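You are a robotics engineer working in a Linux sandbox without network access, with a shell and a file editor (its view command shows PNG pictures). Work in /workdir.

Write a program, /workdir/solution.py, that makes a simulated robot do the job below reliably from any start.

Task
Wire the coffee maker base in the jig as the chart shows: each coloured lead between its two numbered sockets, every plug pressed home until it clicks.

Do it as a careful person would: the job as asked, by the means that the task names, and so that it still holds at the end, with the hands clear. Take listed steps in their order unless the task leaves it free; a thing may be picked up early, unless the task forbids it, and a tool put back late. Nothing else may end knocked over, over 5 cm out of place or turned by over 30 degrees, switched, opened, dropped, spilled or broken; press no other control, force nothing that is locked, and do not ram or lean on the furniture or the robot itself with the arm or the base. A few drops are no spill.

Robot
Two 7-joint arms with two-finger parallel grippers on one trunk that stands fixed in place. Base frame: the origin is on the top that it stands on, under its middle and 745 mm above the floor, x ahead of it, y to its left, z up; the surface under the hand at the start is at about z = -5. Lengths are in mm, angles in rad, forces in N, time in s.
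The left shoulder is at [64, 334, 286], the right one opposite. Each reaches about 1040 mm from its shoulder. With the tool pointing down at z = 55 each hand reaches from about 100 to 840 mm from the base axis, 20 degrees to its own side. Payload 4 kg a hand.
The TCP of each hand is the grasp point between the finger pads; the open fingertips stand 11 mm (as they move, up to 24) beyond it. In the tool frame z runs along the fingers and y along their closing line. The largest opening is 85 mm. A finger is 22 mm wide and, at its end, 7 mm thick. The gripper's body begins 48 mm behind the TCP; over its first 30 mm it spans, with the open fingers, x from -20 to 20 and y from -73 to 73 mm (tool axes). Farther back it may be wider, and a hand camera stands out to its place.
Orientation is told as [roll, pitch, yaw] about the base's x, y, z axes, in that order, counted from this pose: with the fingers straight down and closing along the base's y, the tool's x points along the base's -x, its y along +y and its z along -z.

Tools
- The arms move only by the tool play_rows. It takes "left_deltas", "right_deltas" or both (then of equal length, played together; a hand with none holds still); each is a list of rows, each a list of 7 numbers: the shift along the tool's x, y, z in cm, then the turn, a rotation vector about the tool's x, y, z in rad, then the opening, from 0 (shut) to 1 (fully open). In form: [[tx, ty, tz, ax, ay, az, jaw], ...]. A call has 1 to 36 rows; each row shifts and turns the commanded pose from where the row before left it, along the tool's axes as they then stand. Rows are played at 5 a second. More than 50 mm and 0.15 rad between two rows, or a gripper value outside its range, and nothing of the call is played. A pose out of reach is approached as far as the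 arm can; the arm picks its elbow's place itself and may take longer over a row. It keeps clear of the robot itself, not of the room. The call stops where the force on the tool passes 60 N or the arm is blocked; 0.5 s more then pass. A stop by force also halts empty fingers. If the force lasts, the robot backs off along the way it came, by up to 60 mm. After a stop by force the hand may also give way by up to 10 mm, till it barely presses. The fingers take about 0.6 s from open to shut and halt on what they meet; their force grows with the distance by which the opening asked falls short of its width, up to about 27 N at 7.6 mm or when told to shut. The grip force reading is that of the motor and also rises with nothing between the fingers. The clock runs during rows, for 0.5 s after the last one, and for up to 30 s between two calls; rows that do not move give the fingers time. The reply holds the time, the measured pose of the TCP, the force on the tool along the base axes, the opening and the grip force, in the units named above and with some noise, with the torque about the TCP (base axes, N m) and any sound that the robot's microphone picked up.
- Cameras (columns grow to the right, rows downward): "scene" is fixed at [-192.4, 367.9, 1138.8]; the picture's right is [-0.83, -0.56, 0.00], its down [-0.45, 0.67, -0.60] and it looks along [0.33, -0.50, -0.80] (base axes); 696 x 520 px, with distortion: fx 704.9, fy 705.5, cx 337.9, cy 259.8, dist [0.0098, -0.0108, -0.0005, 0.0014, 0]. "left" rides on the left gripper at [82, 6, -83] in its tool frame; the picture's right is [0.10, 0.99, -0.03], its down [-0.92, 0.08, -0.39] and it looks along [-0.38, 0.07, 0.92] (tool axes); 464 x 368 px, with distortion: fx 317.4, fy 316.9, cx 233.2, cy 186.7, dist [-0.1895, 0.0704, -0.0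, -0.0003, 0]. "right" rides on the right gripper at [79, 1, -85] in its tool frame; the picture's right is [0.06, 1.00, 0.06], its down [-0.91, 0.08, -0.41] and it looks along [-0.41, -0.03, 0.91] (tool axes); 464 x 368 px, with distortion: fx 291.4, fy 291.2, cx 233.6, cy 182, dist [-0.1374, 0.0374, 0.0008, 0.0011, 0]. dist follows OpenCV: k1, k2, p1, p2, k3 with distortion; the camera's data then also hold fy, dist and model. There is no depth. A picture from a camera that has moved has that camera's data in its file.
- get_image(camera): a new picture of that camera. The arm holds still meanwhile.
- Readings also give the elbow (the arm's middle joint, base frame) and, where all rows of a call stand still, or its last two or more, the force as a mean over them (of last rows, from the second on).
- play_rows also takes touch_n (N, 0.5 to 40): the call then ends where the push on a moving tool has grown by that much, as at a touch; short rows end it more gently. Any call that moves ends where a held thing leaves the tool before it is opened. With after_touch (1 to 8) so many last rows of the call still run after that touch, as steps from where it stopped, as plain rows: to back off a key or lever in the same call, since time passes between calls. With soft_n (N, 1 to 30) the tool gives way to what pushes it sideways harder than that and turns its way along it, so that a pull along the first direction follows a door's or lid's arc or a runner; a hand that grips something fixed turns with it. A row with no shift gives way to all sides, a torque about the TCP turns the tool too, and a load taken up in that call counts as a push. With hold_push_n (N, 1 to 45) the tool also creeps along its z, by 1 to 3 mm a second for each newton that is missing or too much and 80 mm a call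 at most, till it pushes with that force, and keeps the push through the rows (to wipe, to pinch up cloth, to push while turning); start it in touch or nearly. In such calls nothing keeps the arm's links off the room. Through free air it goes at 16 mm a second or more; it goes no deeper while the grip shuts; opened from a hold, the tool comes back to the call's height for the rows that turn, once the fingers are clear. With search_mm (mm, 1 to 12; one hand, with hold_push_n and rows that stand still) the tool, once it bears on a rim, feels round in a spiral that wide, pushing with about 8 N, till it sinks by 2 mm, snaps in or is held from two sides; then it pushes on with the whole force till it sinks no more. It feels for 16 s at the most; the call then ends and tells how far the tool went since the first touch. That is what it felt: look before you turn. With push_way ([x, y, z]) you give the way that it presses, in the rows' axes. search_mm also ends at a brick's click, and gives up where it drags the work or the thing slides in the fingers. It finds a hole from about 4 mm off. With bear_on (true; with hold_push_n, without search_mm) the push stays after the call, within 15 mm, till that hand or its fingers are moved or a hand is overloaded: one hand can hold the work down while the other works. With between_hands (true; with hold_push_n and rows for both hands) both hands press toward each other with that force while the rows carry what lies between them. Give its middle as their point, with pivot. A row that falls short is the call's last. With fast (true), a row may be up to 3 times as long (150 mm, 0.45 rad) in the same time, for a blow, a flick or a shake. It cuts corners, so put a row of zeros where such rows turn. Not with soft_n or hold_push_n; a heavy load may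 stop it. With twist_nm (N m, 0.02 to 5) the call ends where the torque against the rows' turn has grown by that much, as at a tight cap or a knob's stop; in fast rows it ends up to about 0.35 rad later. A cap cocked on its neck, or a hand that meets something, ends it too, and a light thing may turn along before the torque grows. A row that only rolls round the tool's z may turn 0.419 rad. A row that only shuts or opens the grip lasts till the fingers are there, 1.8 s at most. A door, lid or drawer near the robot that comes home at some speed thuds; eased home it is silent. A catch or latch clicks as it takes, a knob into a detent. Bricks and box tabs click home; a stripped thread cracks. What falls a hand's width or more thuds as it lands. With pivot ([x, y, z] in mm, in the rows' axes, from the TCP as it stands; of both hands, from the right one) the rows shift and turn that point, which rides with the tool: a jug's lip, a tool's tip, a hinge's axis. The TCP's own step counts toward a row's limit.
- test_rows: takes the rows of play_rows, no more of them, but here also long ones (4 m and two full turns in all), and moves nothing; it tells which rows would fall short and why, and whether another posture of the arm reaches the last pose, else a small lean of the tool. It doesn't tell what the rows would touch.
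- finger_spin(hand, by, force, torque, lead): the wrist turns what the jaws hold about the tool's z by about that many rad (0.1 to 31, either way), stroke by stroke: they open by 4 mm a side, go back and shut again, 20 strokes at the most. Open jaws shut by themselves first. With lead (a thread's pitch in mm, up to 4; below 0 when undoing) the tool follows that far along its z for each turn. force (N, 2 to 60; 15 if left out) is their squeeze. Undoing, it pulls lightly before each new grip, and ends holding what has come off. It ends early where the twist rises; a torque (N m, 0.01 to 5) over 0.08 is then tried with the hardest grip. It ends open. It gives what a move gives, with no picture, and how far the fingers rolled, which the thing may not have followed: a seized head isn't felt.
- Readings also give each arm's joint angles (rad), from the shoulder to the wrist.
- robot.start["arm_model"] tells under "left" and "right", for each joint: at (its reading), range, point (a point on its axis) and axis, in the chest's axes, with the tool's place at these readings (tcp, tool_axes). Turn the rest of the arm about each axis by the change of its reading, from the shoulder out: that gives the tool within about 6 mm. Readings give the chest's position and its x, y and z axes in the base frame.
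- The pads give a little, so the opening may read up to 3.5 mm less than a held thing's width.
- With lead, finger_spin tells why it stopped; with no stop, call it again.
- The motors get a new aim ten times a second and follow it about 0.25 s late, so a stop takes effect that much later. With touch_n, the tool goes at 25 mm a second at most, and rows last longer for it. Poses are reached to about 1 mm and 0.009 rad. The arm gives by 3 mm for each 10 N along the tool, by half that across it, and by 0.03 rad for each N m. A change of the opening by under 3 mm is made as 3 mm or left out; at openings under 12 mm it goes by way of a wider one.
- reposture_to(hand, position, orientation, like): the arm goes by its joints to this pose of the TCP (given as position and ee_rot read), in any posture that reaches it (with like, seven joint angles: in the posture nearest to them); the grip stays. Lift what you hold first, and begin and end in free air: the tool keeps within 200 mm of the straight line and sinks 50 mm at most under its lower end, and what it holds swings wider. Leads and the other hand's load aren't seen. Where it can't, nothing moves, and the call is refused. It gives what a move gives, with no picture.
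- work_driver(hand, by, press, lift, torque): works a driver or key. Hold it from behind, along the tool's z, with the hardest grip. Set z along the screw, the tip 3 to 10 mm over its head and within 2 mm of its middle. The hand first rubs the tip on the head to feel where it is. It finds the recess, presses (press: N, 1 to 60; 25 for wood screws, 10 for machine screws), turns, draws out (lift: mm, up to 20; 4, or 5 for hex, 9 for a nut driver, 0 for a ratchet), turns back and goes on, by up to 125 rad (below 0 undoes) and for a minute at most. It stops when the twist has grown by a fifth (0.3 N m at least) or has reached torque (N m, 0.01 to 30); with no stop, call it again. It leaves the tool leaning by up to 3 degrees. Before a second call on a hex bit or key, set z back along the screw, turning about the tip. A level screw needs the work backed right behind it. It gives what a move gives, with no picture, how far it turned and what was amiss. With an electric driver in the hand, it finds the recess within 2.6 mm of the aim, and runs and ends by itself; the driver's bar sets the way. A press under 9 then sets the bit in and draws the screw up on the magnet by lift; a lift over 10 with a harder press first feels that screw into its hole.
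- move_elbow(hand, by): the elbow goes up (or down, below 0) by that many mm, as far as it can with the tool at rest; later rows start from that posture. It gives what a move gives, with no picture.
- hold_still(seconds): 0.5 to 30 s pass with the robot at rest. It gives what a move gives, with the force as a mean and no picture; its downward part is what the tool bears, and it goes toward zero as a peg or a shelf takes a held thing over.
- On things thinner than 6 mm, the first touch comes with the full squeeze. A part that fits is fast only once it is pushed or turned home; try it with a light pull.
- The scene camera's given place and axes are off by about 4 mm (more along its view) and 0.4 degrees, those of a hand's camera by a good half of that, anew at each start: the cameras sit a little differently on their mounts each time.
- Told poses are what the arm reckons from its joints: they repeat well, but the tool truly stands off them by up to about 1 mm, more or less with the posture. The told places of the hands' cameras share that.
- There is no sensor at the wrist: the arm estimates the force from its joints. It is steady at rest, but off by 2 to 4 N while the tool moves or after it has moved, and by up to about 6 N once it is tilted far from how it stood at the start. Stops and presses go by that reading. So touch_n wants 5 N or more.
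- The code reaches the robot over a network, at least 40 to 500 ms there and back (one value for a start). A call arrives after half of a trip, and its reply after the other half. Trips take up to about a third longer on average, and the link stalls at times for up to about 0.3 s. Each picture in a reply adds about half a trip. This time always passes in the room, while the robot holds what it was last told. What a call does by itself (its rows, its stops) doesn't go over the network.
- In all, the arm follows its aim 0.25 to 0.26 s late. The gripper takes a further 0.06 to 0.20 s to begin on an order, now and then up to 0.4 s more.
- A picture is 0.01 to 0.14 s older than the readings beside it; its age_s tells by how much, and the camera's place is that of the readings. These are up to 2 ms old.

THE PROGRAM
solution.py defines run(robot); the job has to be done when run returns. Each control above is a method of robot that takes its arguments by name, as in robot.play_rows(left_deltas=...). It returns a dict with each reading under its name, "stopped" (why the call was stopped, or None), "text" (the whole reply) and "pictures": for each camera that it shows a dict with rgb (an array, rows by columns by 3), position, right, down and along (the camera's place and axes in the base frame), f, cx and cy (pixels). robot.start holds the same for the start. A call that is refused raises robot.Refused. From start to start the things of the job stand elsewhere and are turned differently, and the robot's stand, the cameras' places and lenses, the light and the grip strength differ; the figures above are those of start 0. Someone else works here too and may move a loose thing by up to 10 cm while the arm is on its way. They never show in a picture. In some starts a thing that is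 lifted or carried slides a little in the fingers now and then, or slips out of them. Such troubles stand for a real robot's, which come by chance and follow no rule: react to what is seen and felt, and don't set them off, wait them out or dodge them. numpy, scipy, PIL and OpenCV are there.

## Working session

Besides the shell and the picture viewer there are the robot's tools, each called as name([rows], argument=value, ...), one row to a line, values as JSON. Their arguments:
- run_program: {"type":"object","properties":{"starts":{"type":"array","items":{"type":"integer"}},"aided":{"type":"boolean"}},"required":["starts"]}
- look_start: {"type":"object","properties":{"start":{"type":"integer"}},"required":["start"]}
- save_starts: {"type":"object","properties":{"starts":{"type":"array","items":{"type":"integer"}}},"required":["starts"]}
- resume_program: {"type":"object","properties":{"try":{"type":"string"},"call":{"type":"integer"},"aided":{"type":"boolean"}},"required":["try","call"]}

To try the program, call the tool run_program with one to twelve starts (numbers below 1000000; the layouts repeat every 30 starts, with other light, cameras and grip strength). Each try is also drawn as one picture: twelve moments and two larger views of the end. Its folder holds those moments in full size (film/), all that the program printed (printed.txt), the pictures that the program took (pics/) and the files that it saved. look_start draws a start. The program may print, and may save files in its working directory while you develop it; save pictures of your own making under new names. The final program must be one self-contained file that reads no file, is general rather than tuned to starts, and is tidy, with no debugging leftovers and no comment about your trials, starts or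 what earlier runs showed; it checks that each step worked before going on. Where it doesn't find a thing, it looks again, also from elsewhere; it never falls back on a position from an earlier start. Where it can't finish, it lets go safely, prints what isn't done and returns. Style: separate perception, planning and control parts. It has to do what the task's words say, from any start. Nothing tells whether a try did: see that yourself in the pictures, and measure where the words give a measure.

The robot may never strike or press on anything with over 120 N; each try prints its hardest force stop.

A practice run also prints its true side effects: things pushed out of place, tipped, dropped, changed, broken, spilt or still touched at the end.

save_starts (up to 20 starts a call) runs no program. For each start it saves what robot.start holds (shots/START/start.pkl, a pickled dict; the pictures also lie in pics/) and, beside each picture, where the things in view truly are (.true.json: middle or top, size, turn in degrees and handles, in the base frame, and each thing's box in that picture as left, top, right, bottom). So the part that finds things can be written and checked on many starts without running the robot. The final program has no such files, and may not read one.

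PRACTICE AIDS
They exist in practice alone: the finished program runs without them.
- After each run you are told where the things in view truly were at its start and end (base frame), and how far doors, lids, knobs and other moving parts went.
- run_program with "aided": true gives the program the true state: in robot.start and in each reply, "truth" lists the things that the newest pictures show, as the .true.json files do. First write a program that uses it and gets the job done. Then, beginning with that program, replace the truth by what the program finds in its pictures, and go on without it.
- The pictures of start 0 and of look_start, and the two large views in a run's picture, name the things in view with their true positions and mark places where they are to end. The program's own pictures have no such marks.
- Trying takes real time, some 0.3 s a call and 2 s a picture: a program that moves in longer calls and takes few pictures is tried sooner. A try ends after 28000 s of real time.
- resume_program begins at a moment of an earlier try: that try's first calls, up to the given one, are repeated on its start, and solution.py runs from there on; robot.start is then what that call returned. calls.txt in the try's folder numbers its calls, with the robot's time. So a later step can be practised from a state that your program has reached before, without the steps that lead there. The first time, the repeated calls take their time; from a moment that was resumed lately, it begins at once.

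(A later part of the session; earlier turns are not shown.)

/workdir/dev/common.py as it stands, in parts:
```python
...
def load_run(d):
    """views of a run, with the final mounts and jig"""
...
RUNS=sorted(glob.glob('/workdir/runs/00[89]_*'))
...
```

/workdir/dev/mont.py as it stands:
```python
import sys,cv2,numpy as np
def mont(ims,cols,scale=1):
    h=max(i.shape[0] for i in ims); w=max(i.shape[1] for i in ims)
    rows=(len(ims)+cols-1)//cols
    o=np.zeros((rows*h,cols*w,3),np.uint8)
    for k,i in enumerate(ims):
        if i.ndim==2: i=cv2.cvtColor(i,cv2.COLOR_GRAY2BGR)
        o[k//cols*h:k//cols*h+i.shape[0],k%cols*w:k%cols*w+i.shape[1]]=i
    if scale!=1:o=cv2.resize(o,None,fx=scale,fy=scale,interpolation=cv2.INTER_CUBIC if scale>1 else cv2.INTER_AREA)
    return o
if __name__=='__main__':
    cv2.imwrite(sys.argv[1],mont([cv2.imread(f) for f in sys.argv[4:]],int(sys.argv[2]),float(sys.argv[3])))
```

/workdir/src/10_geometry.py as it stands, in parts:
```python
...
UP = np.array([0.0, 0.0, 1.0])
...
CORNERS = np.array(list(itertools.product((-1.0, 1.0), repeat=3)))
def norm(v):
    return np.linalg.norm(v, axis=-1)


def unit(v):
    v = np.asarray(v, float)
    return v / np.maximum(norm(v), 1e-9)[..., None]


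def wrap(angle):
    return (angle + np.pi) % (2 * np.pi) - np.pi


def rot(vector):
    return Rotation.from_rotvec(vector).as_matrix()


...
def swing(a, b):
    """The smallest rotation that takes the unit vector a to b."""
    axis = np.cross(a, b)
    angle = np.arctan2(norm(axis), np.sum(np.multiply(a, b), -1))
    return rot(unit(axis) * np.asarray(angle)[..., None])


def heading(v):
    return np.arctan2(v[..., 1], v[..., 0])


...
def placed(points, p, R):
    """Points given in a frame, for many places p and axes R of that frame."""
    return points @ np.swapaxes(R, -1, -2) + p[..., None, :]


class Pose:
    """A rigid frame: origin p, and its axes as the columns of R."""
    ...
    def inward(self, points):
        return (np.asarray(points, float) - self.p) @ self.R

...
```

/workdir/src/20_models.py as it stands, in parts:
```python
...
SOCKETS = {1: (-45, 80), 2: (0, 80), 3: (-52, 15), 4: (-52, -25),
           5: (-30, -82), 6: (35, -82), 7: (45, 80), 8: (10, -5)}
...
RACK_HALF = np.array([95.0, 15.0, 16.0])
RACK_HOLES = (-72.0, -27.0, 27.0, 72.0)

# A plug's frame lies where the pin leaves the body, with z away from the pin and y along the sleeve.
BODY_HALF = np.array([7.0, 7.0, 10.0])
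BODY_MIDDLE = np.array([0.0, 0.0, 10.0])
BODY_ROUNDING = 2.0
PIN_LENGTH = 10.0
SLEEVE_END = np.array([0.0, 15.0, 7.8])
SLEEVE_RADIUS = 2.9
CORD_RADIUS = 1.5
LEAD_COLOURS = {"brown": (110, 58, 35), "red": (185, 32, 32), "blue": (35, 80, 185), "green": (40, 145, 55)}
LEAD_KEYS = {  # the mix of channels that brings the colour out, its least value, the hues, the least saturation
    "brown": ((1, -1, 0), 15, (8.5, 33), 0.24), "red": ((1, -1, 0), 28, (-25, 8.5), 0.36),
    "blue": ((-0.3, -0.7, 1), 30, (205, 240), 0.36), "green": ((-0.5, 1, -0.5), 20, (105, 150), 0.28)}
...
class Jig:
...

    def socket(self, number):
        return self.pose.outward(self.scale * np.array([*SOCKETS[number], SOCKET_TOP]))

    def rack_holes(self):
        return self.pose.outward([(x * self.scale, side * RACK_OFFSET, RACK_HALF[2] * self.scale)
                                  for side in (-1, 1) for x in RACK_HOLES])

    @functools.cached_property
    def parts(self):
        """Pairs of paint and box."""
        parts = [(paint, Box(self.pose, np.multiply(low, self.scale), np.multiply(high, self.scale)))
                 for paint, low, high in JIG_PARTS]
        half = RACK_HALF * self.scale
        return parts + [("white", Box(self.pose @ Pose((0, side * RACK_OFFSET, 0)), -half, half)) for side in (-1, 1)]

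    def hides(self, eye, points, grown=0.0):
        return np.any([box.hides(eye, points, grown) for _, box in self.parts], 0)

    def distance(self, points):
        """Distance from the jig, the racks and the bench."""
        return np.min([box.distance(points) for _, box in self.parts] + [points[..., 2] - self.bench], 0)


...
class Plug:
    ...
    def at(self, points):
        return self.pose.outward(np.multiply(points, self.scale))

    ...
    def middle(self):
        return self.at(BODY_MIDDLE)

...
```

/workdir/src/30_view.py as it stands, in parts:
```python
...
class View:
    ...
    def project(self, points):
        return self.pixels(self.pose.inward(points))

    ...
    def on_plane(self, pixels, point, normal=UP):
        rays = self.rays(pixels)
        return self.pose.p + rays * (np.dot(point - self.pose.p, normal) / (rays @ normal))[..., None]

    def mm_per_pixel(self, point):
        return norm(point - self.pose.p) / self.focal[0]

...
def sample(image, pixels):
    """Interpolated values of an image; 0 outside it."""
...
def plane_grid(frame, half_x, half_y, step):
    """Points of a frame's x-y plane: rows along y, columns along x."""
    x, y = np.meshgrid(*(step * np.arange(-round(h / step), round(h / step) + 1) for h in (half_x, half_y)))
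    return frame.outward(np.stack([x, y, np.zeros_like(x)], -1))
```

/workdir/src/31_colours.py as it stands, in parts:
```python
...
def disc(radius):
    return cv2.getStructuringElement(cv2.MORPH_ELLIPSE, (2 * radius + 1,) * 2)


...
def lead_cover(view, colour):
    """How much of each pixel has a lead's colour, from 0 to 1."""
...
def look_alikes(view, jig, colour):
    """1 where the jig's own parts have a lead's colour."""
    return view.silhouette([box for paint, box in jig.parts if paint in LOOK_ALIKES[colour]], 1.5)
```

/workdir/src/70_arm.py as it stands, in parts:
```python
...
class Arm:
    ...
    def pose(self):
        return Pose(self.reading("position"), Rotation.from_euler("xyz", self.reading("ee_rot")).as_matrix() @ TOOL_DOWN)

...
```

View /workdir/dev/m1.png

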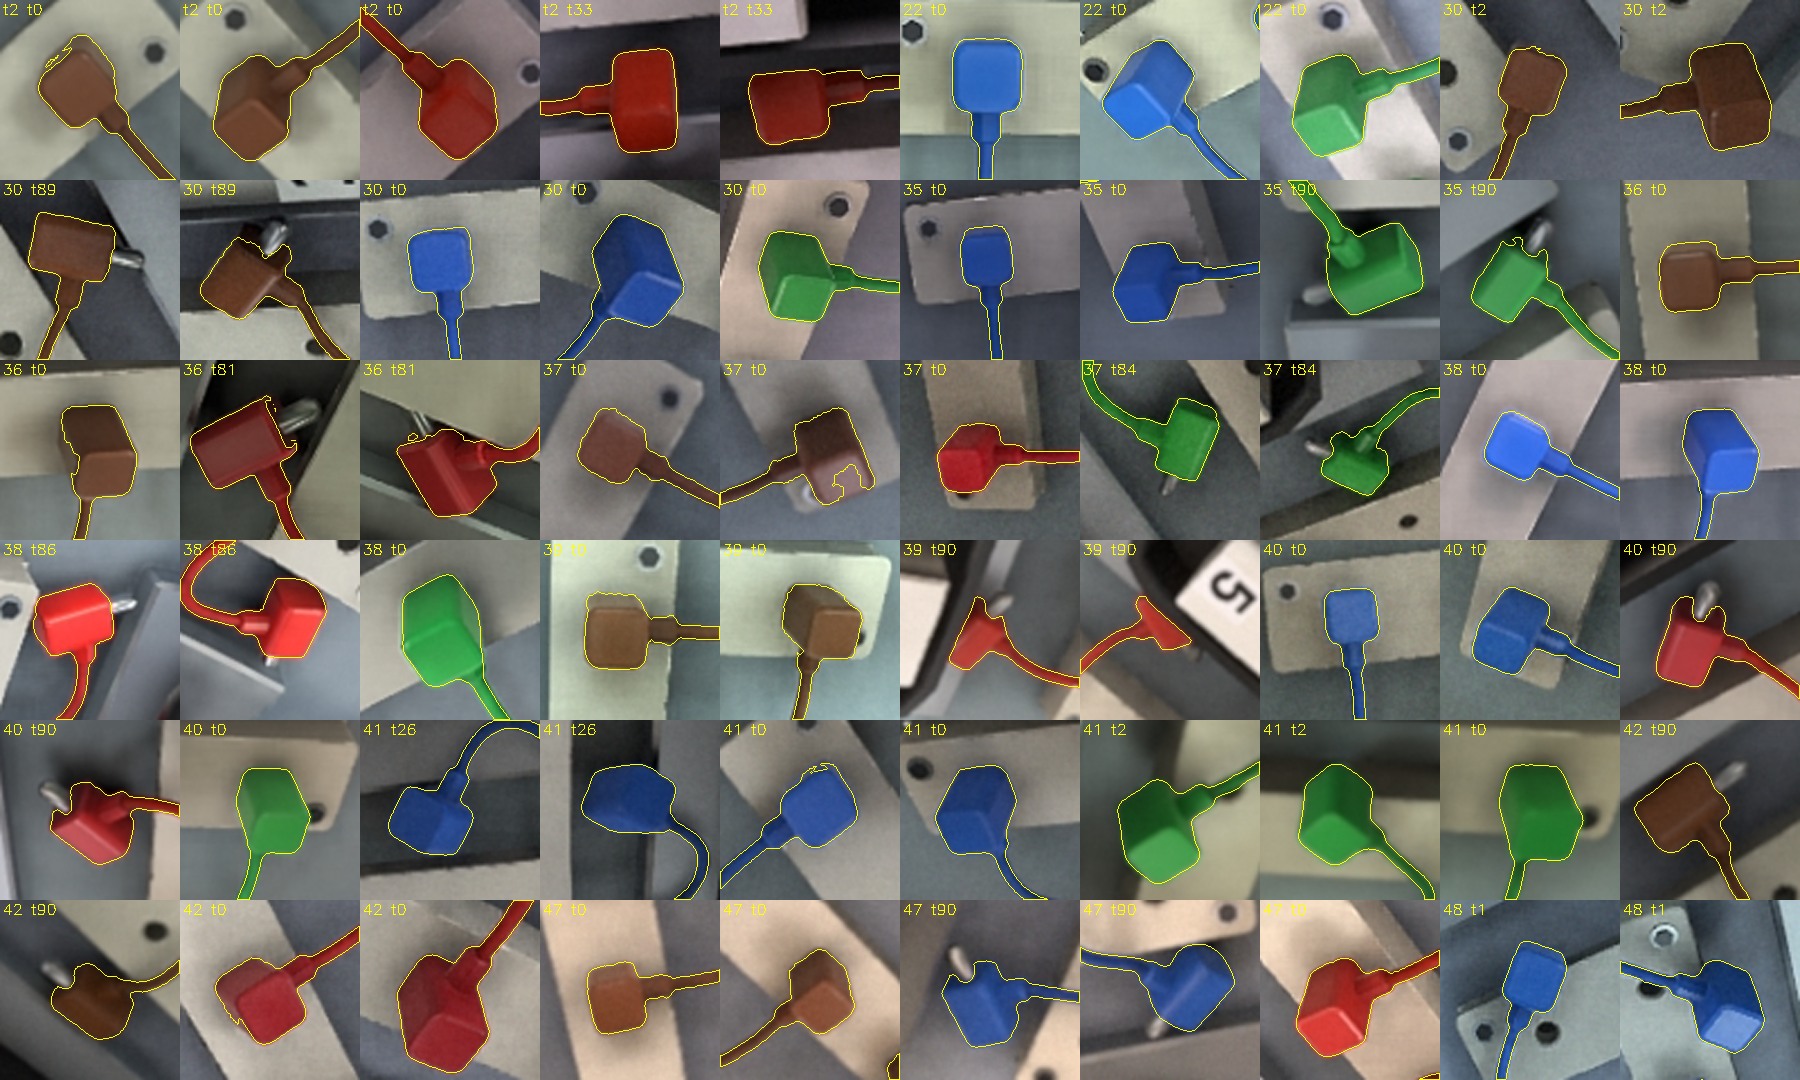

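```bash
cd /workdir && sed -i 's/"brown": ((1, -1, 0), 15, (8.5, 33), 0.24)/"brown": ((1, -1, 0), 15, (2, 33), 0.2)/' src/20_models.py && cat > src/35_plugs.py <<'E'
PLUG_BALLS = np.array(  # x, y, z, radius: they fill a plug's corners, its sleeve and the start of its cord
    [(*corner, BODY_ROUNDING) for corner in BODY_MIDDLE + CORNERS * (BODY_HALF - BODY_ROUNDING)]
    + [(0, y, SLEEVE_END[2], r) for y, r in ((10, SLEEVE_RADIUS), (13, SLEEVE_RADIUS), (18, CORD_RADIUS))])


def plug_spots(view, jig, colour):
    """Pixels at the middles of the patches of a colour that could be plugs."""
    mask = np.uint8(lead_cover(view, colour) * (1 - look_alikes(view, jig, colour)) > 0.5)
    depth = cv2.GaussianBlur(cv2.distanceTransform(mask, cv2.DIST_L2, 5), (0, 0), 1.5)
    rows, cols = np.nonzero((depth > 1.8) & (depth == cv2.dilate(depth, disc(4))))
    spots, widths = [], []
    for i in np.argsort(-depth[rows, cols]):
        pixel, width = np.array([cols[i], rows[i]], float), depth[rows[i], cols[i]] + 1.5
        place = view.on_plane(pixel, jig.pose.p + 25 * UP)
        alone = all(norm(pixel - other) > 1.6 * size for other, size in widths)
        widths.append((pixel, width))
        if alone and 3.8 < width * view.mm_per_pixel(place) < 16 and np.all(np.abs(jig.pose.inward(place)) < LEAD_AREA):
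            spots.append(pixel)
    return spots


def crossing(eyes, rays):
    """The point nearest to some lines of sight, and its largest distance from them."""
    across = np.eye(3) - np.einsum("ni,nj->nij", rays, rays)
    point = np.linalg.lstsq(across.sum(0), np.einsum("nij,nj->i", across, eyes), rcond=None)[0]
    return point, norm(np.einsum("nij,nj->ni", across, point - eyes)).max()


class Outline:
    """What one picture shows of a plug near a place: lines of sight along its edge, and room for its body."""

    STEP, HALF = 0.5, 27.0

    def __init__(self, view, jig, colour, middle):
        self.eye, self.range = view.pose.p, norm(middle - view.pose.p)
        self.frame = Pose(middle, swing(view.pose.R[:, 2], unit(middle - self.eye)) @ view.pose.R)
        self.noise = 0.2 + 0.4 * view.mm_per_pixel(middle)
        grid = plane_grid(self.frame, self.HALF, self.HALF, self.STEP)
        pixels, rays = view.project(grid), unit(grid - self.eye)
        cover = sample(lead_cover(view, colour), pixels)
        strange = np.max([lead_cover(view, other) * (1 - look_alikes(view, jig, other))
                          for other in LEAD_COLOURS if other != colour], 0)
        unknown = ((sample(view.unhidden, pixels) < 0.99) | (sample(strange, pixels) > 0.5)
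                   | jig.hides(self.eye, grid - 11 * rays, 0.5))
        alike = sample(look_alikes(view, jig, colour), pixels) > 0
        self.seen = 1 - unknown[norm(grid - middle) < 12].mean()
        room = (cover > 0.5) | unknown | alike
        self.room = np.float32(ndimage.distance_transform_edt(room) - ndimage.distance_transform_edt(~room)) * self.STEP
        usable = (cv2.dilate(np.uint8(unknown | alike), disc(2)) == 0) & (norm(grid - middle) < 20)
        edges = []
        for a, b in ((np.s_[1:], np.s_[:-1]), (np.s_[:, 1:], np.s_[:, :-1])):
            edge = ((cover[a] > 0.5) != (cover[b] > 0.5)) & usable[a]
            part = (0.5 - cover[a][edge]) / (cover[b][edge] - cover[a][edge])
            edges.append(rays[a][edge] + part[:, None] * (rays[b][edge] - rays[a][edge]))
        self.rays = np.random.default_rng(0).permutation(unit(np.concatenate(edges)))

    def edge_gaps(self, p, R, scale, count):
        """By how much the lines of sight pass the surface of a plug, for many places p of its middle and axes R."""
        way = self.rays[:count] @ R
        eye = (self.eye - p)[:, None] @ R / scale
        near = eye - way * np.sum(eye * way, -1, keepdims=True)
        core = BODY_HALF - BODY_ROUNDING
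        corners = CORNERS * core
        corner = corners[np.argmax(2 * near @ corners.T + (way @ corners.T) ** 2, -1)]
        normals = unit(np.concatenate([np.cross(way[..., None, :], np.eye(3)), (
            near - corner + way * np.sum(corner * way, -1, keepdims=True))[..., None, :]], -2))
        body = (np.abs(np.sum(normals * near[..., None, :], -1)) - np.abs(normals) @ core).max(-1) - BODY_ROUNDING
        root = near - SLEEVE_END[2] * (UP - way * way[..., 2:])
        axis = (0, 1, 0) - way * way[..., 1:2]
        along = root[..., 1] / np.maximum(axis[..., 1], 1e-6)
        sleeve, cord = (norm(root - np.clip(along, 0, end)[..., None] * axis) - radius
                        for end, radius in ((SLEEVE_END[1] - 2, SLEEVE_RADIUS), (SLEEVE_END[1] + 5, CORD_RADIUS)))
        return np.min([body, sleeve, cord], 0) * scale

    def overhangs(self, p, R, scale):
        """How far parts of such plugs would stand out of the patch of their colour."""
        local = self.frame.inward(placed((PLUG_BALLS[:, :3] - BODY_MIDDLE) * scale, p, R))
        flat = np.clip(local[..., :2] * self.range / (self.range + local[..., 2:]), -self.HALF, self.HALF)
        return np.maximum(0, PLUG_BALLS[:, 3] * scale - sample(self.room, (flat + self.HALF) / self.STEP) - self.noise)


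def refine_poses(outlines, p, R, scale, count, widths, prior=None):
    """Improves many guesses of a plug's middle p and axes R at once. Returns them with their misfits, best first.

    An edge that is off by much more than the width of its round counts as belonging to something else.
    """
    def errors(p, R):
        edges = np.concatenate([o.edge_gaps(p, R, scale, count) / o.noise for o in outlines], -1)
        hard = [o.overhangs(p, R, scale) / o.noise * np.sqrt(count / 60) for o in outlines]
        return np.concatenate([edges, *hard] + ([prior(p, R)] if prior else []), -1), edges.shape[1]

    def moved(p, R, step):
        return p + step[..., :3], rot(step[..., 3:] / 10) @ R

    for width in widths:
        error, edges = errors(p, R)
        slopes = np.stack([(errors(*moved(p, R, 0.1 * step))[0] - error) / 0.1 for step in np.eye(6)], 1)
        weights = np.concatenate([1 / (1 + (error[:, :edges] / width) ** 2) ** 2,
                                  1 / np.sqrt(1 + (error[:, edges:] / width) ** 2)], -1)[:, None]
        curvature = (slopes * weights) @ np.swapaxes(slopes, 1, 2) + 2 * np.eye(6)
        p, R = moved(p, R, np.clip(-np.linalg.solve(curvature, (slopes * weights) @ error[..., None])[..., 0], -4, 4))
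    error, edges = errors(p, R)
    misfit = (np.sum(error[:, :edges] ** 2 / (error[:, :edges] ** 2 + 2), -1)
              + np.sum(np.sqrt(1 + error[:, edges:] ** 2) - 1, -1)) / max(edges, 1)
    order = np.argsort(misfit)
    return p[order], R[order], misfit[order]


def fit_plug(views, jig, colour, middle):
    """The plug near a place, with its misfit and its lead over the next best way to lie; or None."""
    outlines = [Outline(view, jig, colour, middle) for view in views]
    outlines = [outline for outline in outlines if len(outline.rays) > 40]
    if len(outlines) < 2:
        return None
    solid = np.r_[PLUG_BALLS[:, :3], [-(PIN_LENGTH - 3) * UP]] - BODY_MIDDLE

    def sunk(p, R):
        points = placed(solid * jig.scale, p, R)
        free = norm(points[:, -1, None, :2] - jig.holes()[:, :2]).min(-1) < 4
        depths = np.maximum(0, -jig.distance(points))
        depths[free, -1] = 0
        return 1.5 * depths

    R = Rotation.create_group("I").as_matrix()
    p, R, _ = refine_poses(outlines, np.tile(middle, (len(R), 1)), R, jig.scale, 30, (9, 8, 7, 6, 5, 4, 3, 3))
    R = np.concatenate([R[:6], R[0] @ Rotation.create_group("O").as_matrix()])
    p = np.concatenate([p[:6], np.tile(p[0], (24, 1))])
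    p, R, _ = refine_poses(outlines, p, R, jig.scale, 60, (6, 5, 4, 3, 2, 2))
    p, R, misfit = refine_poses(outlines, p[:12], R[:12], jig.scale, 200, (2, 2, 2), sunk)
    rivals = misfit[R[:, :, 2] @ R[0][:, 2] < 0.9]
    plug = Plug(colour, Pose(p[0] - R[0] @ BODY_MIDDLE * jig.scale, R[0]), jig.scale)
    return plug, misfit[0], min(rivals, default=1.0) - misfit[0]


def find_plugs(views, jig, colour, near, within):
    """The fits of the plugs of one colour round a place, from pictures taken from different sides; best first."""
    sights = [[(view.pose.p, ray) for ray in (view.rays(spot) for spot in plug_spots(view, jig, colour))]
              for view in views]
    places = []
    for first, second in itertools.combinations(sights, 2):
        for pair in itertools.product(first, second):
            eyes, rays = map(np.array, zip(*pair))
            place, gap = crossing(eyes, rays)
            if gap < 3 and norm(rays[0] - rays[1]) > 0.25 and norm(place - near) < within and jig.distance(place) > -1:
                places.append(place)
    fits = []
    while places:
        close = norm(np.array(places)[:, None] - places) < 12
        group = close[close.sum(0).argmax()]
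        fits.append(fit_plug(views, jig, colour, np.mean(np.array(places)[group], 0)))
        places = list(np.array(places)[~group])
    return sorted((fit for fit in fits if fit), key=lambda fit: fit[1])


E
python3 - <<'E'
s=open('/workdir/src/20_models.py').read()
s=s.replace('''RACK_HOLES = (-72.0, -27.0, 27.0, 72.0)
''','''RACK_HOLES = (-72.0, -27.0, 27.0, 72.0)
LEAD_AREA = np.array([300.0, 400.0, 100.0])  # how far from the jig's middle the leads are looked for
''').replace('''    @functools.cached_property
    def parts''','''    def holes(self):
        return np.r_[self.rack_holes(), [self.socket(number) for number in SOCKETS]]

    @functools.cached_property
    def parts''')
open('/workdir/src/20_models.py','w').write(s)
E
cat >> dev/common.py <<'E'
def vs_truth(plug,T):
    c=plug.at((0,4,5)); t=min([t for t in T if t['name']==plug.colour+' plug'],key=lambda t:norm(c-t['centre']))
    R=plug.pose.R
    return f"d{np.round(c-t['centre'],1)} yaw{np.degrees(wrap(heading(R[:,0])-np.radians(t['yaw']))):.0f}/{np.degrees(wrap(heading(R[:,1])-np.pi/2-np.radians(t['yaw']))):.0f} tilt {np.degrees(np.arccos(R[2,2])):.0f}/{t['tilt']}"
E
cat > dev/t8.py <<'E'
exec(open('/workdir/dev/common.py').read())
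for d in RUNS[int(sys.argv[1])::2]:
    V,jig=load_run(d)
    for k,g in itertools.groupby([v for v in V if isinstance(v.tag,dict)],key=lambda v:v.tag):
        g=list(g); t=time.time()
        F=find_plugs(g,jig,k['name'].split()[0],np.array(k['centre']),25)
        print(d[-2:],k['name'][:3],len(g),*[f"{vs_truth(p,g[-1].truth)} m{m:.2f} l{l:.2f} yz{p.pose.R[2,1]:.2f}|" for p,m,l in F],round(time.time()-t,1))
E
export OMP_NUM_THREADS=1 OPENBLAS_NUM_THREADS=1; python3 dev/t8.py 0 > /tmp/a & python3 dev/t8.py 1 > /tmp/b; wait; cat /tmp/a /tmp/b
```

```text
t2 bro 2 d[-0.9  0.8  0.5] yaw-175/-175 tilt 6/0 m0.42 l0.05 yz0.09| 0.7
t2 red 2 d[ 0.3 -0.6  0.2] yaw-179/-179 tilt 1/0 m0.35 l0.04 yz0.02| 0.7
t2 red 3 d[ 0.3 -0.1 -0.3] yaw-179/178 tilt 36/33 m0.39 l0.01 yz-0.08| 1.1
30 bro 3 d[-0.1  0.9 -1. ] yaw180/180 tilt 4/2 m0.34 l0.08 yz0.07| 1.1
30 bro 3 d[0.3 0.2 0.3] yaw-173/102 tilt 89/89 m0.48 l0.02 yz0.20| 1.0
30 blu 2 d[ 0.8  1.1 -1.1] yaw-178/-178 tilt 2/0 m0.32 l0.02 yz-0.02| 0.7
30 gre 2 d[-0.3  0.3 -1.2] yaw180/180 tilt 3/0 m0.25 l0.05 yz-0.04| 0.7
36 bro 2 d[ 0.1 -0.2  0.9] yaw-176/-176 tilt 2/0 m0.42 l0.01 yz-0.02| 0.7
36 red 3 d[-7.6  7.3 -3.7] yaw-159/91 tilt 98/81 m0.45 l0.04 yz-0.90| 1.0
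38 blu 2 d[-0.1  0.3  0.6] yaw-177/-177 tilt 2/0 m0.25 l0.06 yz-0.02| 0.7
38 red 3 d[-0.8  0.2  0.3] yaw170/133 tilt 85/86 m0.39 l0.02 yz0.07| 1.1
38 gre 2 d[-0.4 -0.5 -0.6] yaw-177/-177 tilt 1/0 m0.32 l0.01 yz-0.02| 0.9
40 blu 2 d[-0.5  0.2 -0.9] yaw179/179 tilt 2/0 m0.27 l0.07 yz0.00| 0.7
40 red 3 d[-0.2 -0.9  0.3] yaw-177/90 tilt 91/90 m0.49 l0.05 yz0.25| 1.1
40 gre 2 d[-1.1  0.   9.6] yaw-2/178 tilt 178/0 m0.33 l0.01 yz0.02| 0.7
42 bro 3 d[ 0.9 -3.9 -5.7] yaw0/-25 tilt 89/90 m0.58 l0.00 yz-1.00| 1.1
42 red 2 d[ 0.5 -0.4 -0.8] yaw-178/-178 tilt 2/0 m0.39 l0.02 yz0.03| 0.8
48 blu 3 d[-0.8  0.2 -0.5] yaw179/179 tilt 3/1 m0.32 l0.04 yz0.04| 1.1
48 gre 2 d[-0.2  0.1 11.1] yaw-1/179 tilt 178/0 m0.33 l0.02 yz0.01| 0.8
22 blu 2 d[ 0.7  0.1 -0.1] yaw180/180 tilt 1/0 m0.29 l0.07 yz0.01| 0.7
22 gre 2 d[ 0.2 -0.4 -0.4] yaw-178/-177 tilt 4/0 m0.29 l0.05 yz0.04| 0.7
35 blu 2 d[ 0.5 -0.4  0.4] yaw-180/-180 tilt 2/0 m0.26 l0.08 yz0.03| 0.7
35 gre 3 d[-9.6 -2.8 -3.7] yaw178/88 tilt 90/90 m0.42 l0.00 yz-0.94| 1.1
37 bro 2 d[ 0.3 -0.7 11.1] yaw-3/177 tilt 179/0 m0.33 l0.03 yz0.02| 0.7
37 red 2 d[-0.1 -0.3  0.8] yaw179/179 tilt 1/0 m0.26 l0.07 yz0.02| 0.7
37 gre 3 d[-3.1 -1.9  4.7] yaw-104/-151 tilt 84/84 m0.46 l0.04 yz0.99| 1.1
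39 bro 2 d[-0.8  0.3 -0.8] yaw-177/-177 tilt 2/0 m0.37 l0.00 yz-0.02| 0.7
39 red 3 d[-0.6 -0.3  3.7] yaw-63/97 tilt 120/90 m0.63 l0.01 yz-0.22| 1.0
41 blu 3 d[ 4.5 -2.7  9.6] yaw-1/177 tilt 152/26 m0.46 l0.03 yz-0.07| 1.1
41 blu 2 d[0.2 0.4 0.3] yaw177/177 tilt 2/0 m0.38 l0.04 yz-0.01| 0.7
41 gre 3 d[-0.3 -0.1  0. ] yaw177/177 tilt 1/2 m0.36 l0.02 yz-0.00| 1.1
41 gre 2 d[ 0.6 -0.6  0.1] yaw-176/-176 tilt 2/0 m0.29 l0.04 yz-0.01| 0.7
47 bro 2 d[ 0.2 -0.  11.3] yaw-4/176 tilt 178/0 m0.36 l0.01 yz-0.01| 0.7
47 blu 3 d[ 2.1 -3.4 -3.2] yaw0/106 tilt 91/90 m0.47 l0.00 yz-1.00| 1.1
47 red 2 d[-0.2 -1.3 -0.1] yaw-178/-178 tilt 2/0 m0.27 l0.07 yz0.04| 0.7
49 blu 2 d[-0.5  1.5  9.5] yaw-2/178 tilt 178/0 m0.35 l0.01 yz0.01| 0.7
49 red 3 d[ 9.9 -5.2  2.6] yaw-1/-79 tilt 87/90 m0.53 l0.01 yz0.97| 1.1
49 gre 2 d[-0.5  0.2 10. ] yaw-3/177 tilt 179/0 m0.31 l0.01 yz0.00| 0.7
```

```bash
cd /workdir && sed -i 's/root = near - SLEEVE_END\[2\] \*/root = near - (SLEEVE_END - BODY_MIDDLE)[2] */' src/35_plugs.py && sed -i "s|yaw{np.degrees(wrap(heading(R\[:,0\])-np.radians(t\['yaw'\]))):.0f}/{[^}]*}|yaw{np.degrees(wrap(heading(R[:,0])+np.pi-np.radians(t['yaw']))):.0f}|" dev/common.py
export OMP_NUM_THREADS=1 OPENBLAS_NUM_THREADS=1; python3 dev/t8.py 0 > /tmp/a & python3 dev/t8.py 1 > /tmp/b; wait; cat /tmp/a /tmp/b
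```

```text
t2 bro 2 d[-0.8  0.8  0.6] yaw1 tilt 4/0 m0.25 l0.07 yz0.07| 0.8
t2 red 2 d[ 0.2 -0.7  0.4] yaw0 tilt 2/0 m0.14 l0.23 yz0.03| 0.7
t2 red 3 d[ 0.6 -0.1  0.2] yaw-0 tilt 34/33 m0.22 l0.17 yz-0.05| 1.1
30 bro 3 d[-0.2  0.8 -0.9] yaw1 tilt 4/2 m0.23 l0.15 yz0.07| 1.1
30 bro 3 d[ 0.4  0.4 -0.1] yaw4 tilt 89/89 m0.30 l0.11 yz0.13| 1.1
30 blu 2 d[ 1.   1.2 -0.4] yaw1 tilt 2/0 m0.21 l0.10 yz0.02| 0.8
30 gre 2 d[-0.3  0.1 -0.9] yaw-1 tilt 0/0 m0.20 l0.07 yz-0.00| 0.7
36 bro 2 d[0.3 0.2 1.2] yaw0 tilt 2/0 m0.36 l0.04 yz0.03| 0.7
36 red 3 d[-0.3 -0.9  0.1] yaw-0 tilt 82/81 m0.28 l0.19 yz0.40| 1.1
38 blu 2 d[-0.   0.7  1. ] yaw1 tilt 2/0 m0.21 l0.04 yz0.03| 0.8
38 red 3 d[-0.6  0.1  0.4] yaw-9 tilt 86/86 m0.17 l0.19 yz0.06| 1.2
38 gre 2 d[-0.5 -0.7 -0.3] yaw-0 tilt 1/0 m0.25 l0.01 yz0.01| 0.8
40 blu 2 d[-0.6  0.5 -0.6] yaw-0 tilt 3/0 m0.15 l0.16 yz0.04| 0.8
40 red 3 d[-0.2 -1.2  0.5] yaw6 tilt 92/90 m0.32 l0.18 yz0.26| 1.1
40 gre 2 d[-1.1 -0.3  0.2] yaw0 tilt 2/0 m0.23 l0.08 yz0.03| 0.7
42 bro 3 d[0.5 0.2 0.3] yaw-2 tilt 90/90 m0.29 l0.18 yz0.40| 1.1
42 red 2 d[ 0.5 -0.5 -0.5] yaw-1 tilt 1/0 m0.20 l0.07 yz0.02| 0.8
48 blu 3 d[-0.7  0.3 -0.3] yaw-0 tilt 4/1 m0.19 l0.16 yz0.05| 1.1
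48 gre 2 d[-0.6  0.1  0.6] yaw1 tilt 3/0 m0.22 l0.10 yz0.00| 0.8
22 blu 2 d[0.4 0.2 0.5] yaw-1 tilt 2/0 m0.18 l0.11 yz0.03| 0.8
22 gre 2 d[ 0.2 -0.5 -0.1] yaw0 tilt 4/0 m0.17 l0.14 yz0.05| 0.8
35 blu 2 d[ 0.3 -0.3  0.6] yaw-0 tilt 3/0 m0.17 l0.12 yz0.04| 0.8
35 gre 3 d[ 0.2 -1.2  0.9] yaw-3 tilt 90/90 m0.26 l0.18 yz0.28| 1.1
37 bro 2 d[ 0.3 -0.5  1.7] yaw-0 tilt 2/0 m0.13 l0.21 yz0.03| 0.7
37 red 2 d[ 0.1 -0.4  1.2] yaw-1 tilt 2/0 m0.19 l0.09 yz0.03| 0.8
37 gre 3 d[0.2 0.2 0.9] yaw14 tilt 85/84 m0.27 l0.18 yz0.05| 1.1
39 bro 2 d[-0.6  0.4 -0.2] yaw0 tilt 1/0 m0.18 l0.14 yz0.02| 0.8
39 red 3 d[-0.2 -0.2  1.3] yaw92 tilt 101/90 m0.40 l0.04 yz0.01| 1.1
41 blu 3 d[0.7 0.1 0.3] yaw1 tilt 28/26 m0.28 l0.14 yz-0.07| 1.2
41 blu 2 d[-0.1  0.4  1.1] yaw-2 tilt 3/0 m0.29 l0.08 yz0.03| 0.8
41 gre 3 d[ 0.1 -0.1  0.6] yaw-1 tilt 3/2 m0.21 l0.17 yz0.04| 1.2
41 gre 2 d[ 0.5 -1.1  0.3] yaw0 tilt 2/0 m0.21 l0.06 yz0.03| 0.8
47 bro 2 d[-0.   0.1  1.6] yaw-0 tilt 1/0 m0.18 l0.12 yz0.02| 0.7
47 blu 3 d[-0.5 -0.7  1.7] yaw0 tilt 90/90 m0.28 l0.18 yz0.27| 1.1
47 red 2 d[-0.2 -1.4  0.2] yaw-0 tilt 2/0 m0.18 l0.12 yz0.04| 0.7
49 blu 2 d[-0.4  1.9 -0.6] yaw-0 tilt 2/0 m0.23 l0.08 yz0.03| 0.8
49 red 3 d[-0.3  0.2  0.5] yaw5 tilt 92/90 m0.34 l0.14 yz0.27| 1.1
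49 gre 2 d[-0.4 -0.  -0. ] yaw-0 tilt 1/0 m0.19 l0.13 yz0.01| 0.7
```

```bash
cd /workdir && cat > dev/t9.py <<'E'
exec(open('/workdir/dev/common.py').read())
S=[]
for d in RUNS:
    V,jig=load_run(d)
    for k,g in itertools.groupby([v for v in V if isinstance(v.tag,dict)],key=lambda v:v.tag):
        g=list(g); c=k['name'].split()[0]
        p=find_plugs(g,jig,c,np.array(k['centre']),25)[0][0]
        S.append([[Outline(v,jig,c,p.middle) for v in g],p.middle[None],p.pose.R[None],jig.scale,k])
def setx(x):
    global BODY_ROUNDING,SLEEVE_RADIUS,CORD_RADIUS
    BODY_HALF[:]=x[:3]; BODY_ROUNDING=x[3]; SLEEVE_END[1:]=x[4:6]; SLEEVE_RADIUS=x[6]; CORD_RADIUS=x[7]
PLUG_BALLS[:,3]-=1.5
x=np.array([7,7,10,2,15,7.8,2.9,1.5])
for it in range(6):
    def res(x):
        setx(x); return np.concatenate([o.edge_gaps(p,R,s,200)[0] for O,p,R,s,_ in S for o in O])
    x=least_squares(res,x,loss='arctan',f_scale=.6,diff_step=1e-2,max_nfev=8).x; setx(x); M=[]
    for s in S:
        s[1],s[2],m=refine_poses(*s[:4],200,(2,2)); M.append(m)
    print(x,np.mean(M).round(3),np.mean([s[2][0][2] for s in S if s[4]['tilt']==0],0).round(3).tolist(),np.std([s[2][0][2] for s in S if s[4]['tilt']==0],0).round(3).tolist())
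E
python3 dev/t9.py
```

```text
[ 7.01  7.05 10.54  2.93 14.93  7.81  3.17  1.65] 0.156 [0.0, 0.022, 0.999] [0.021, 0.014, 0.001]
[ 6.98  7.03 10.57  2.93 14.98  7.87  3.18  1.65] 0.153 [-0.001, 0.019, 1.0] [0.02, 0.014, 0.0]
[ 6.97  7.02 10.57  2.91 15.    7.91  3.18  1.65] 0.152 [-0.002, 0.018, 1.0] [0.02, 0.014, 0.0]
[ 6.96  7.01 10.57  2.89 15.01  7.95  3.18  1.65] 0.151 [-0.002, 0.017, 1.0] [0.02, 0.013, 0.0]
[ 6.96  7.   10.57  2.88 15.01  7.98  3.18  1.65] 0.151 [-0.002, 0.017, 1.0] [0.02, 0.013, 0.0]
[ 6.96  7.   10.57  2.87 15.01  8.    3.18  1.65] 0.151 [-0.002, 0.016, 1.0] [0.019, 0.013, 0.0]
```

```bash
cd /workdir && cat > dev/t10.py <<'E'
exec(open('/workdir/dev/common.py').read())
for d in RUNS[:8]:
    V,jig=load_run(d)
    t=[t for t in V[0].truth if 'plug' in t['name'] and t['tilt']==0][0]
    print(np.array(t['size'])/jig.scale,(np.array(t['foot_top_z'])-jig.bench)/jig.scale)
print(t); print([t for t in V[0].truth if 'lead' in t['name']][0])
E
python3 dev/t10.py
```

```text
[14.45 22.16 29.87] [ 6.08 35.95]
[13.91 21.86 29.8 ] [ 6.8 36.6]
[13.52 22.21 29.93] [ 6.09 36.02]
[14.49 21.74 30.02] [ 6.04 36.06]
[13.77 21.64 29.52] [ 6.08 35.59]
[13.62 22.01 29.34] [ 5.07 35.47]
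[14.43 21.65 29.9 ] [ 6.35 35.21]
[13.65 22.05 29.4 ] [ 6.17 35.57]
{'name': 'brown plug', 'centre': [211.0, -5.0, 13.0], 'size': [13.0, 21.0, 28.0], 'yaw': 176.0, 'tilt': 0, 'foot_top_z': [-1.0, 27.0]}
{'name': 'brown lead', 'centre': [238.0, 74.0, 1.0], 'corners': [[254.0, 1.0, 15.0], [258.0, 130.0, -6.0], [222.0, 130.0, -6.0], [211.0, 4.0, 15.0]], 'top_z': 17.0}
```

```bash
cd /workdir && sed -e "s/^def setx/S=[s for s in S if s[4]['tilt']>20]\ndef setx/" -e 's/,np.mean(\[s\[2\].*$/)/' dev/t9.py > /tmp/t9a.py; sed -e "s/^def setx/S=[s for s in S if s[4]['tilt']==0]\ndef setx/" -e "s/jig.scale,k\])/jig.scale,dict(k,b=jig.bench)])/" -e "s/,np.mean(\[s\[2\].*$/,np.mean([(s[1][0][2]-s[4]['b'])\/s[3] for s in S]),np.std([(s[1][0][2]-s[4]['b'])\/s[3] for s in S]))/" dev/t9.py > /tmp/t9b.py; export OMP_NUM_THREADS=1 OPENBLAS_NUM_THREADS=1; (python3 /tmp/t9a.py | tail -1) & (python3 /tmp/t9b.py | tail -1); wait
```

```text
[ 7.07  6.99 10.28  2.68 14.78  7.82  3.33  1.73] 0.215
[ 6.93  7.03 11.29  3.33 15.08  8.37  3.13  1.64] 0.09 25.81883305101821 0.5503772974431576
```

```bash
cd /workdir && python3 - <<'E'
s=open('/workdir/src/20_models.py').read()
s=s.replace("BODY_ROUNDING = 2.0\n","BODY_CORE, BODY_ROUNDING = np.array([4.1, 4.1, 7.65]), 2.9  # its outline is that of this box, grown by this much\n").replace("15.0, 7.8]","15.0, 8.0]").replace("SLEEVE_RADIUS = 2.9","SLEEVE_RADIUS = 3.1").replace("CORD_RADIUS = 1.5","CORD_RADIUS, CORD_LENGTH = 1.6, 285.0")
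open('/workdir/src/20_models.py','w').write(s)
s=open('/workdir/src/35_plugs.py').read()
s=s.replace("CORNERS * (BODY_HALF - BODY_ROUNDING)","CORNERS * BODY_CORE").replace("        core = BODY_HALF - BODY_ROUNDING\n","").replace("CORNERS * core","CORNERS * BODY_CORE").replace("@ core)","@ BODY_CORE)")
open('/workdir/src/35_plugs.py','w').write(s)
E
ls runs/005_start0/pics | grep png; python3 dev/mont.py dev/m1.png 3 1 $(ls runs/005_start0/pics/*left.png | sed -n 2,7p)
cat > dev/t10.py <<'E'
exec(open('/workdir/dev/common.py').read())
for d in RUNS:
    V,jig=load_run(d)
    T={t['name']:t for v in V for t in v.truth if 'lead' in t['name']}
    print(round(jig.scale,2),[np.abs(jig.pose.inward(t['corners'])[:,1]).max().round() for t in T.values() if 'corners' in t],end='; ')
E
python3 dev/t10.py | sed 's/np.float64//g'
```

```text
000_left.png
000_right.png
000_scene.png
006_left.png
008_left.png
011_left.png
014_left.png
018_left.png
030_left.png
033_left.png
041_left.png
042_scene.png
1.04 [(317.0), (316.0), (271.0), (317.0)]; 1.01 [(317.0), (316.0), (314.0), (317.0)]; 1.04 [(282.0), (317.0), (315.0), (317.0)]; 0.97 [(317.0), (317.0), (314.0), (288.0)]; 1.02 [(317.0), (316.0), (296.0), (317.0)]; 0.95 [(317.0), (316.0), (314.0), (256.0)]; 0.97 [(317.0), (316.0), (260.0), (316.0)]; 0.95 [(317.0), (315.0), (276.0), (318.0)]; 0.94 [(316.0), (316.0), (275.0), (318.0)]; 1.05 [(317.0), (240.0), (315.0), (303.0)]; 1.02 [(297.0), (316.0), (315.0), (317.0)]; 0.99 [(317.0), (283.0), (314.0), (316.0)]; 1.05 [(317.0), (302.0), (315.0), (317.0)]; 1.03 [(317.0), (317.0), (233.0), (316.0)]; 
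```

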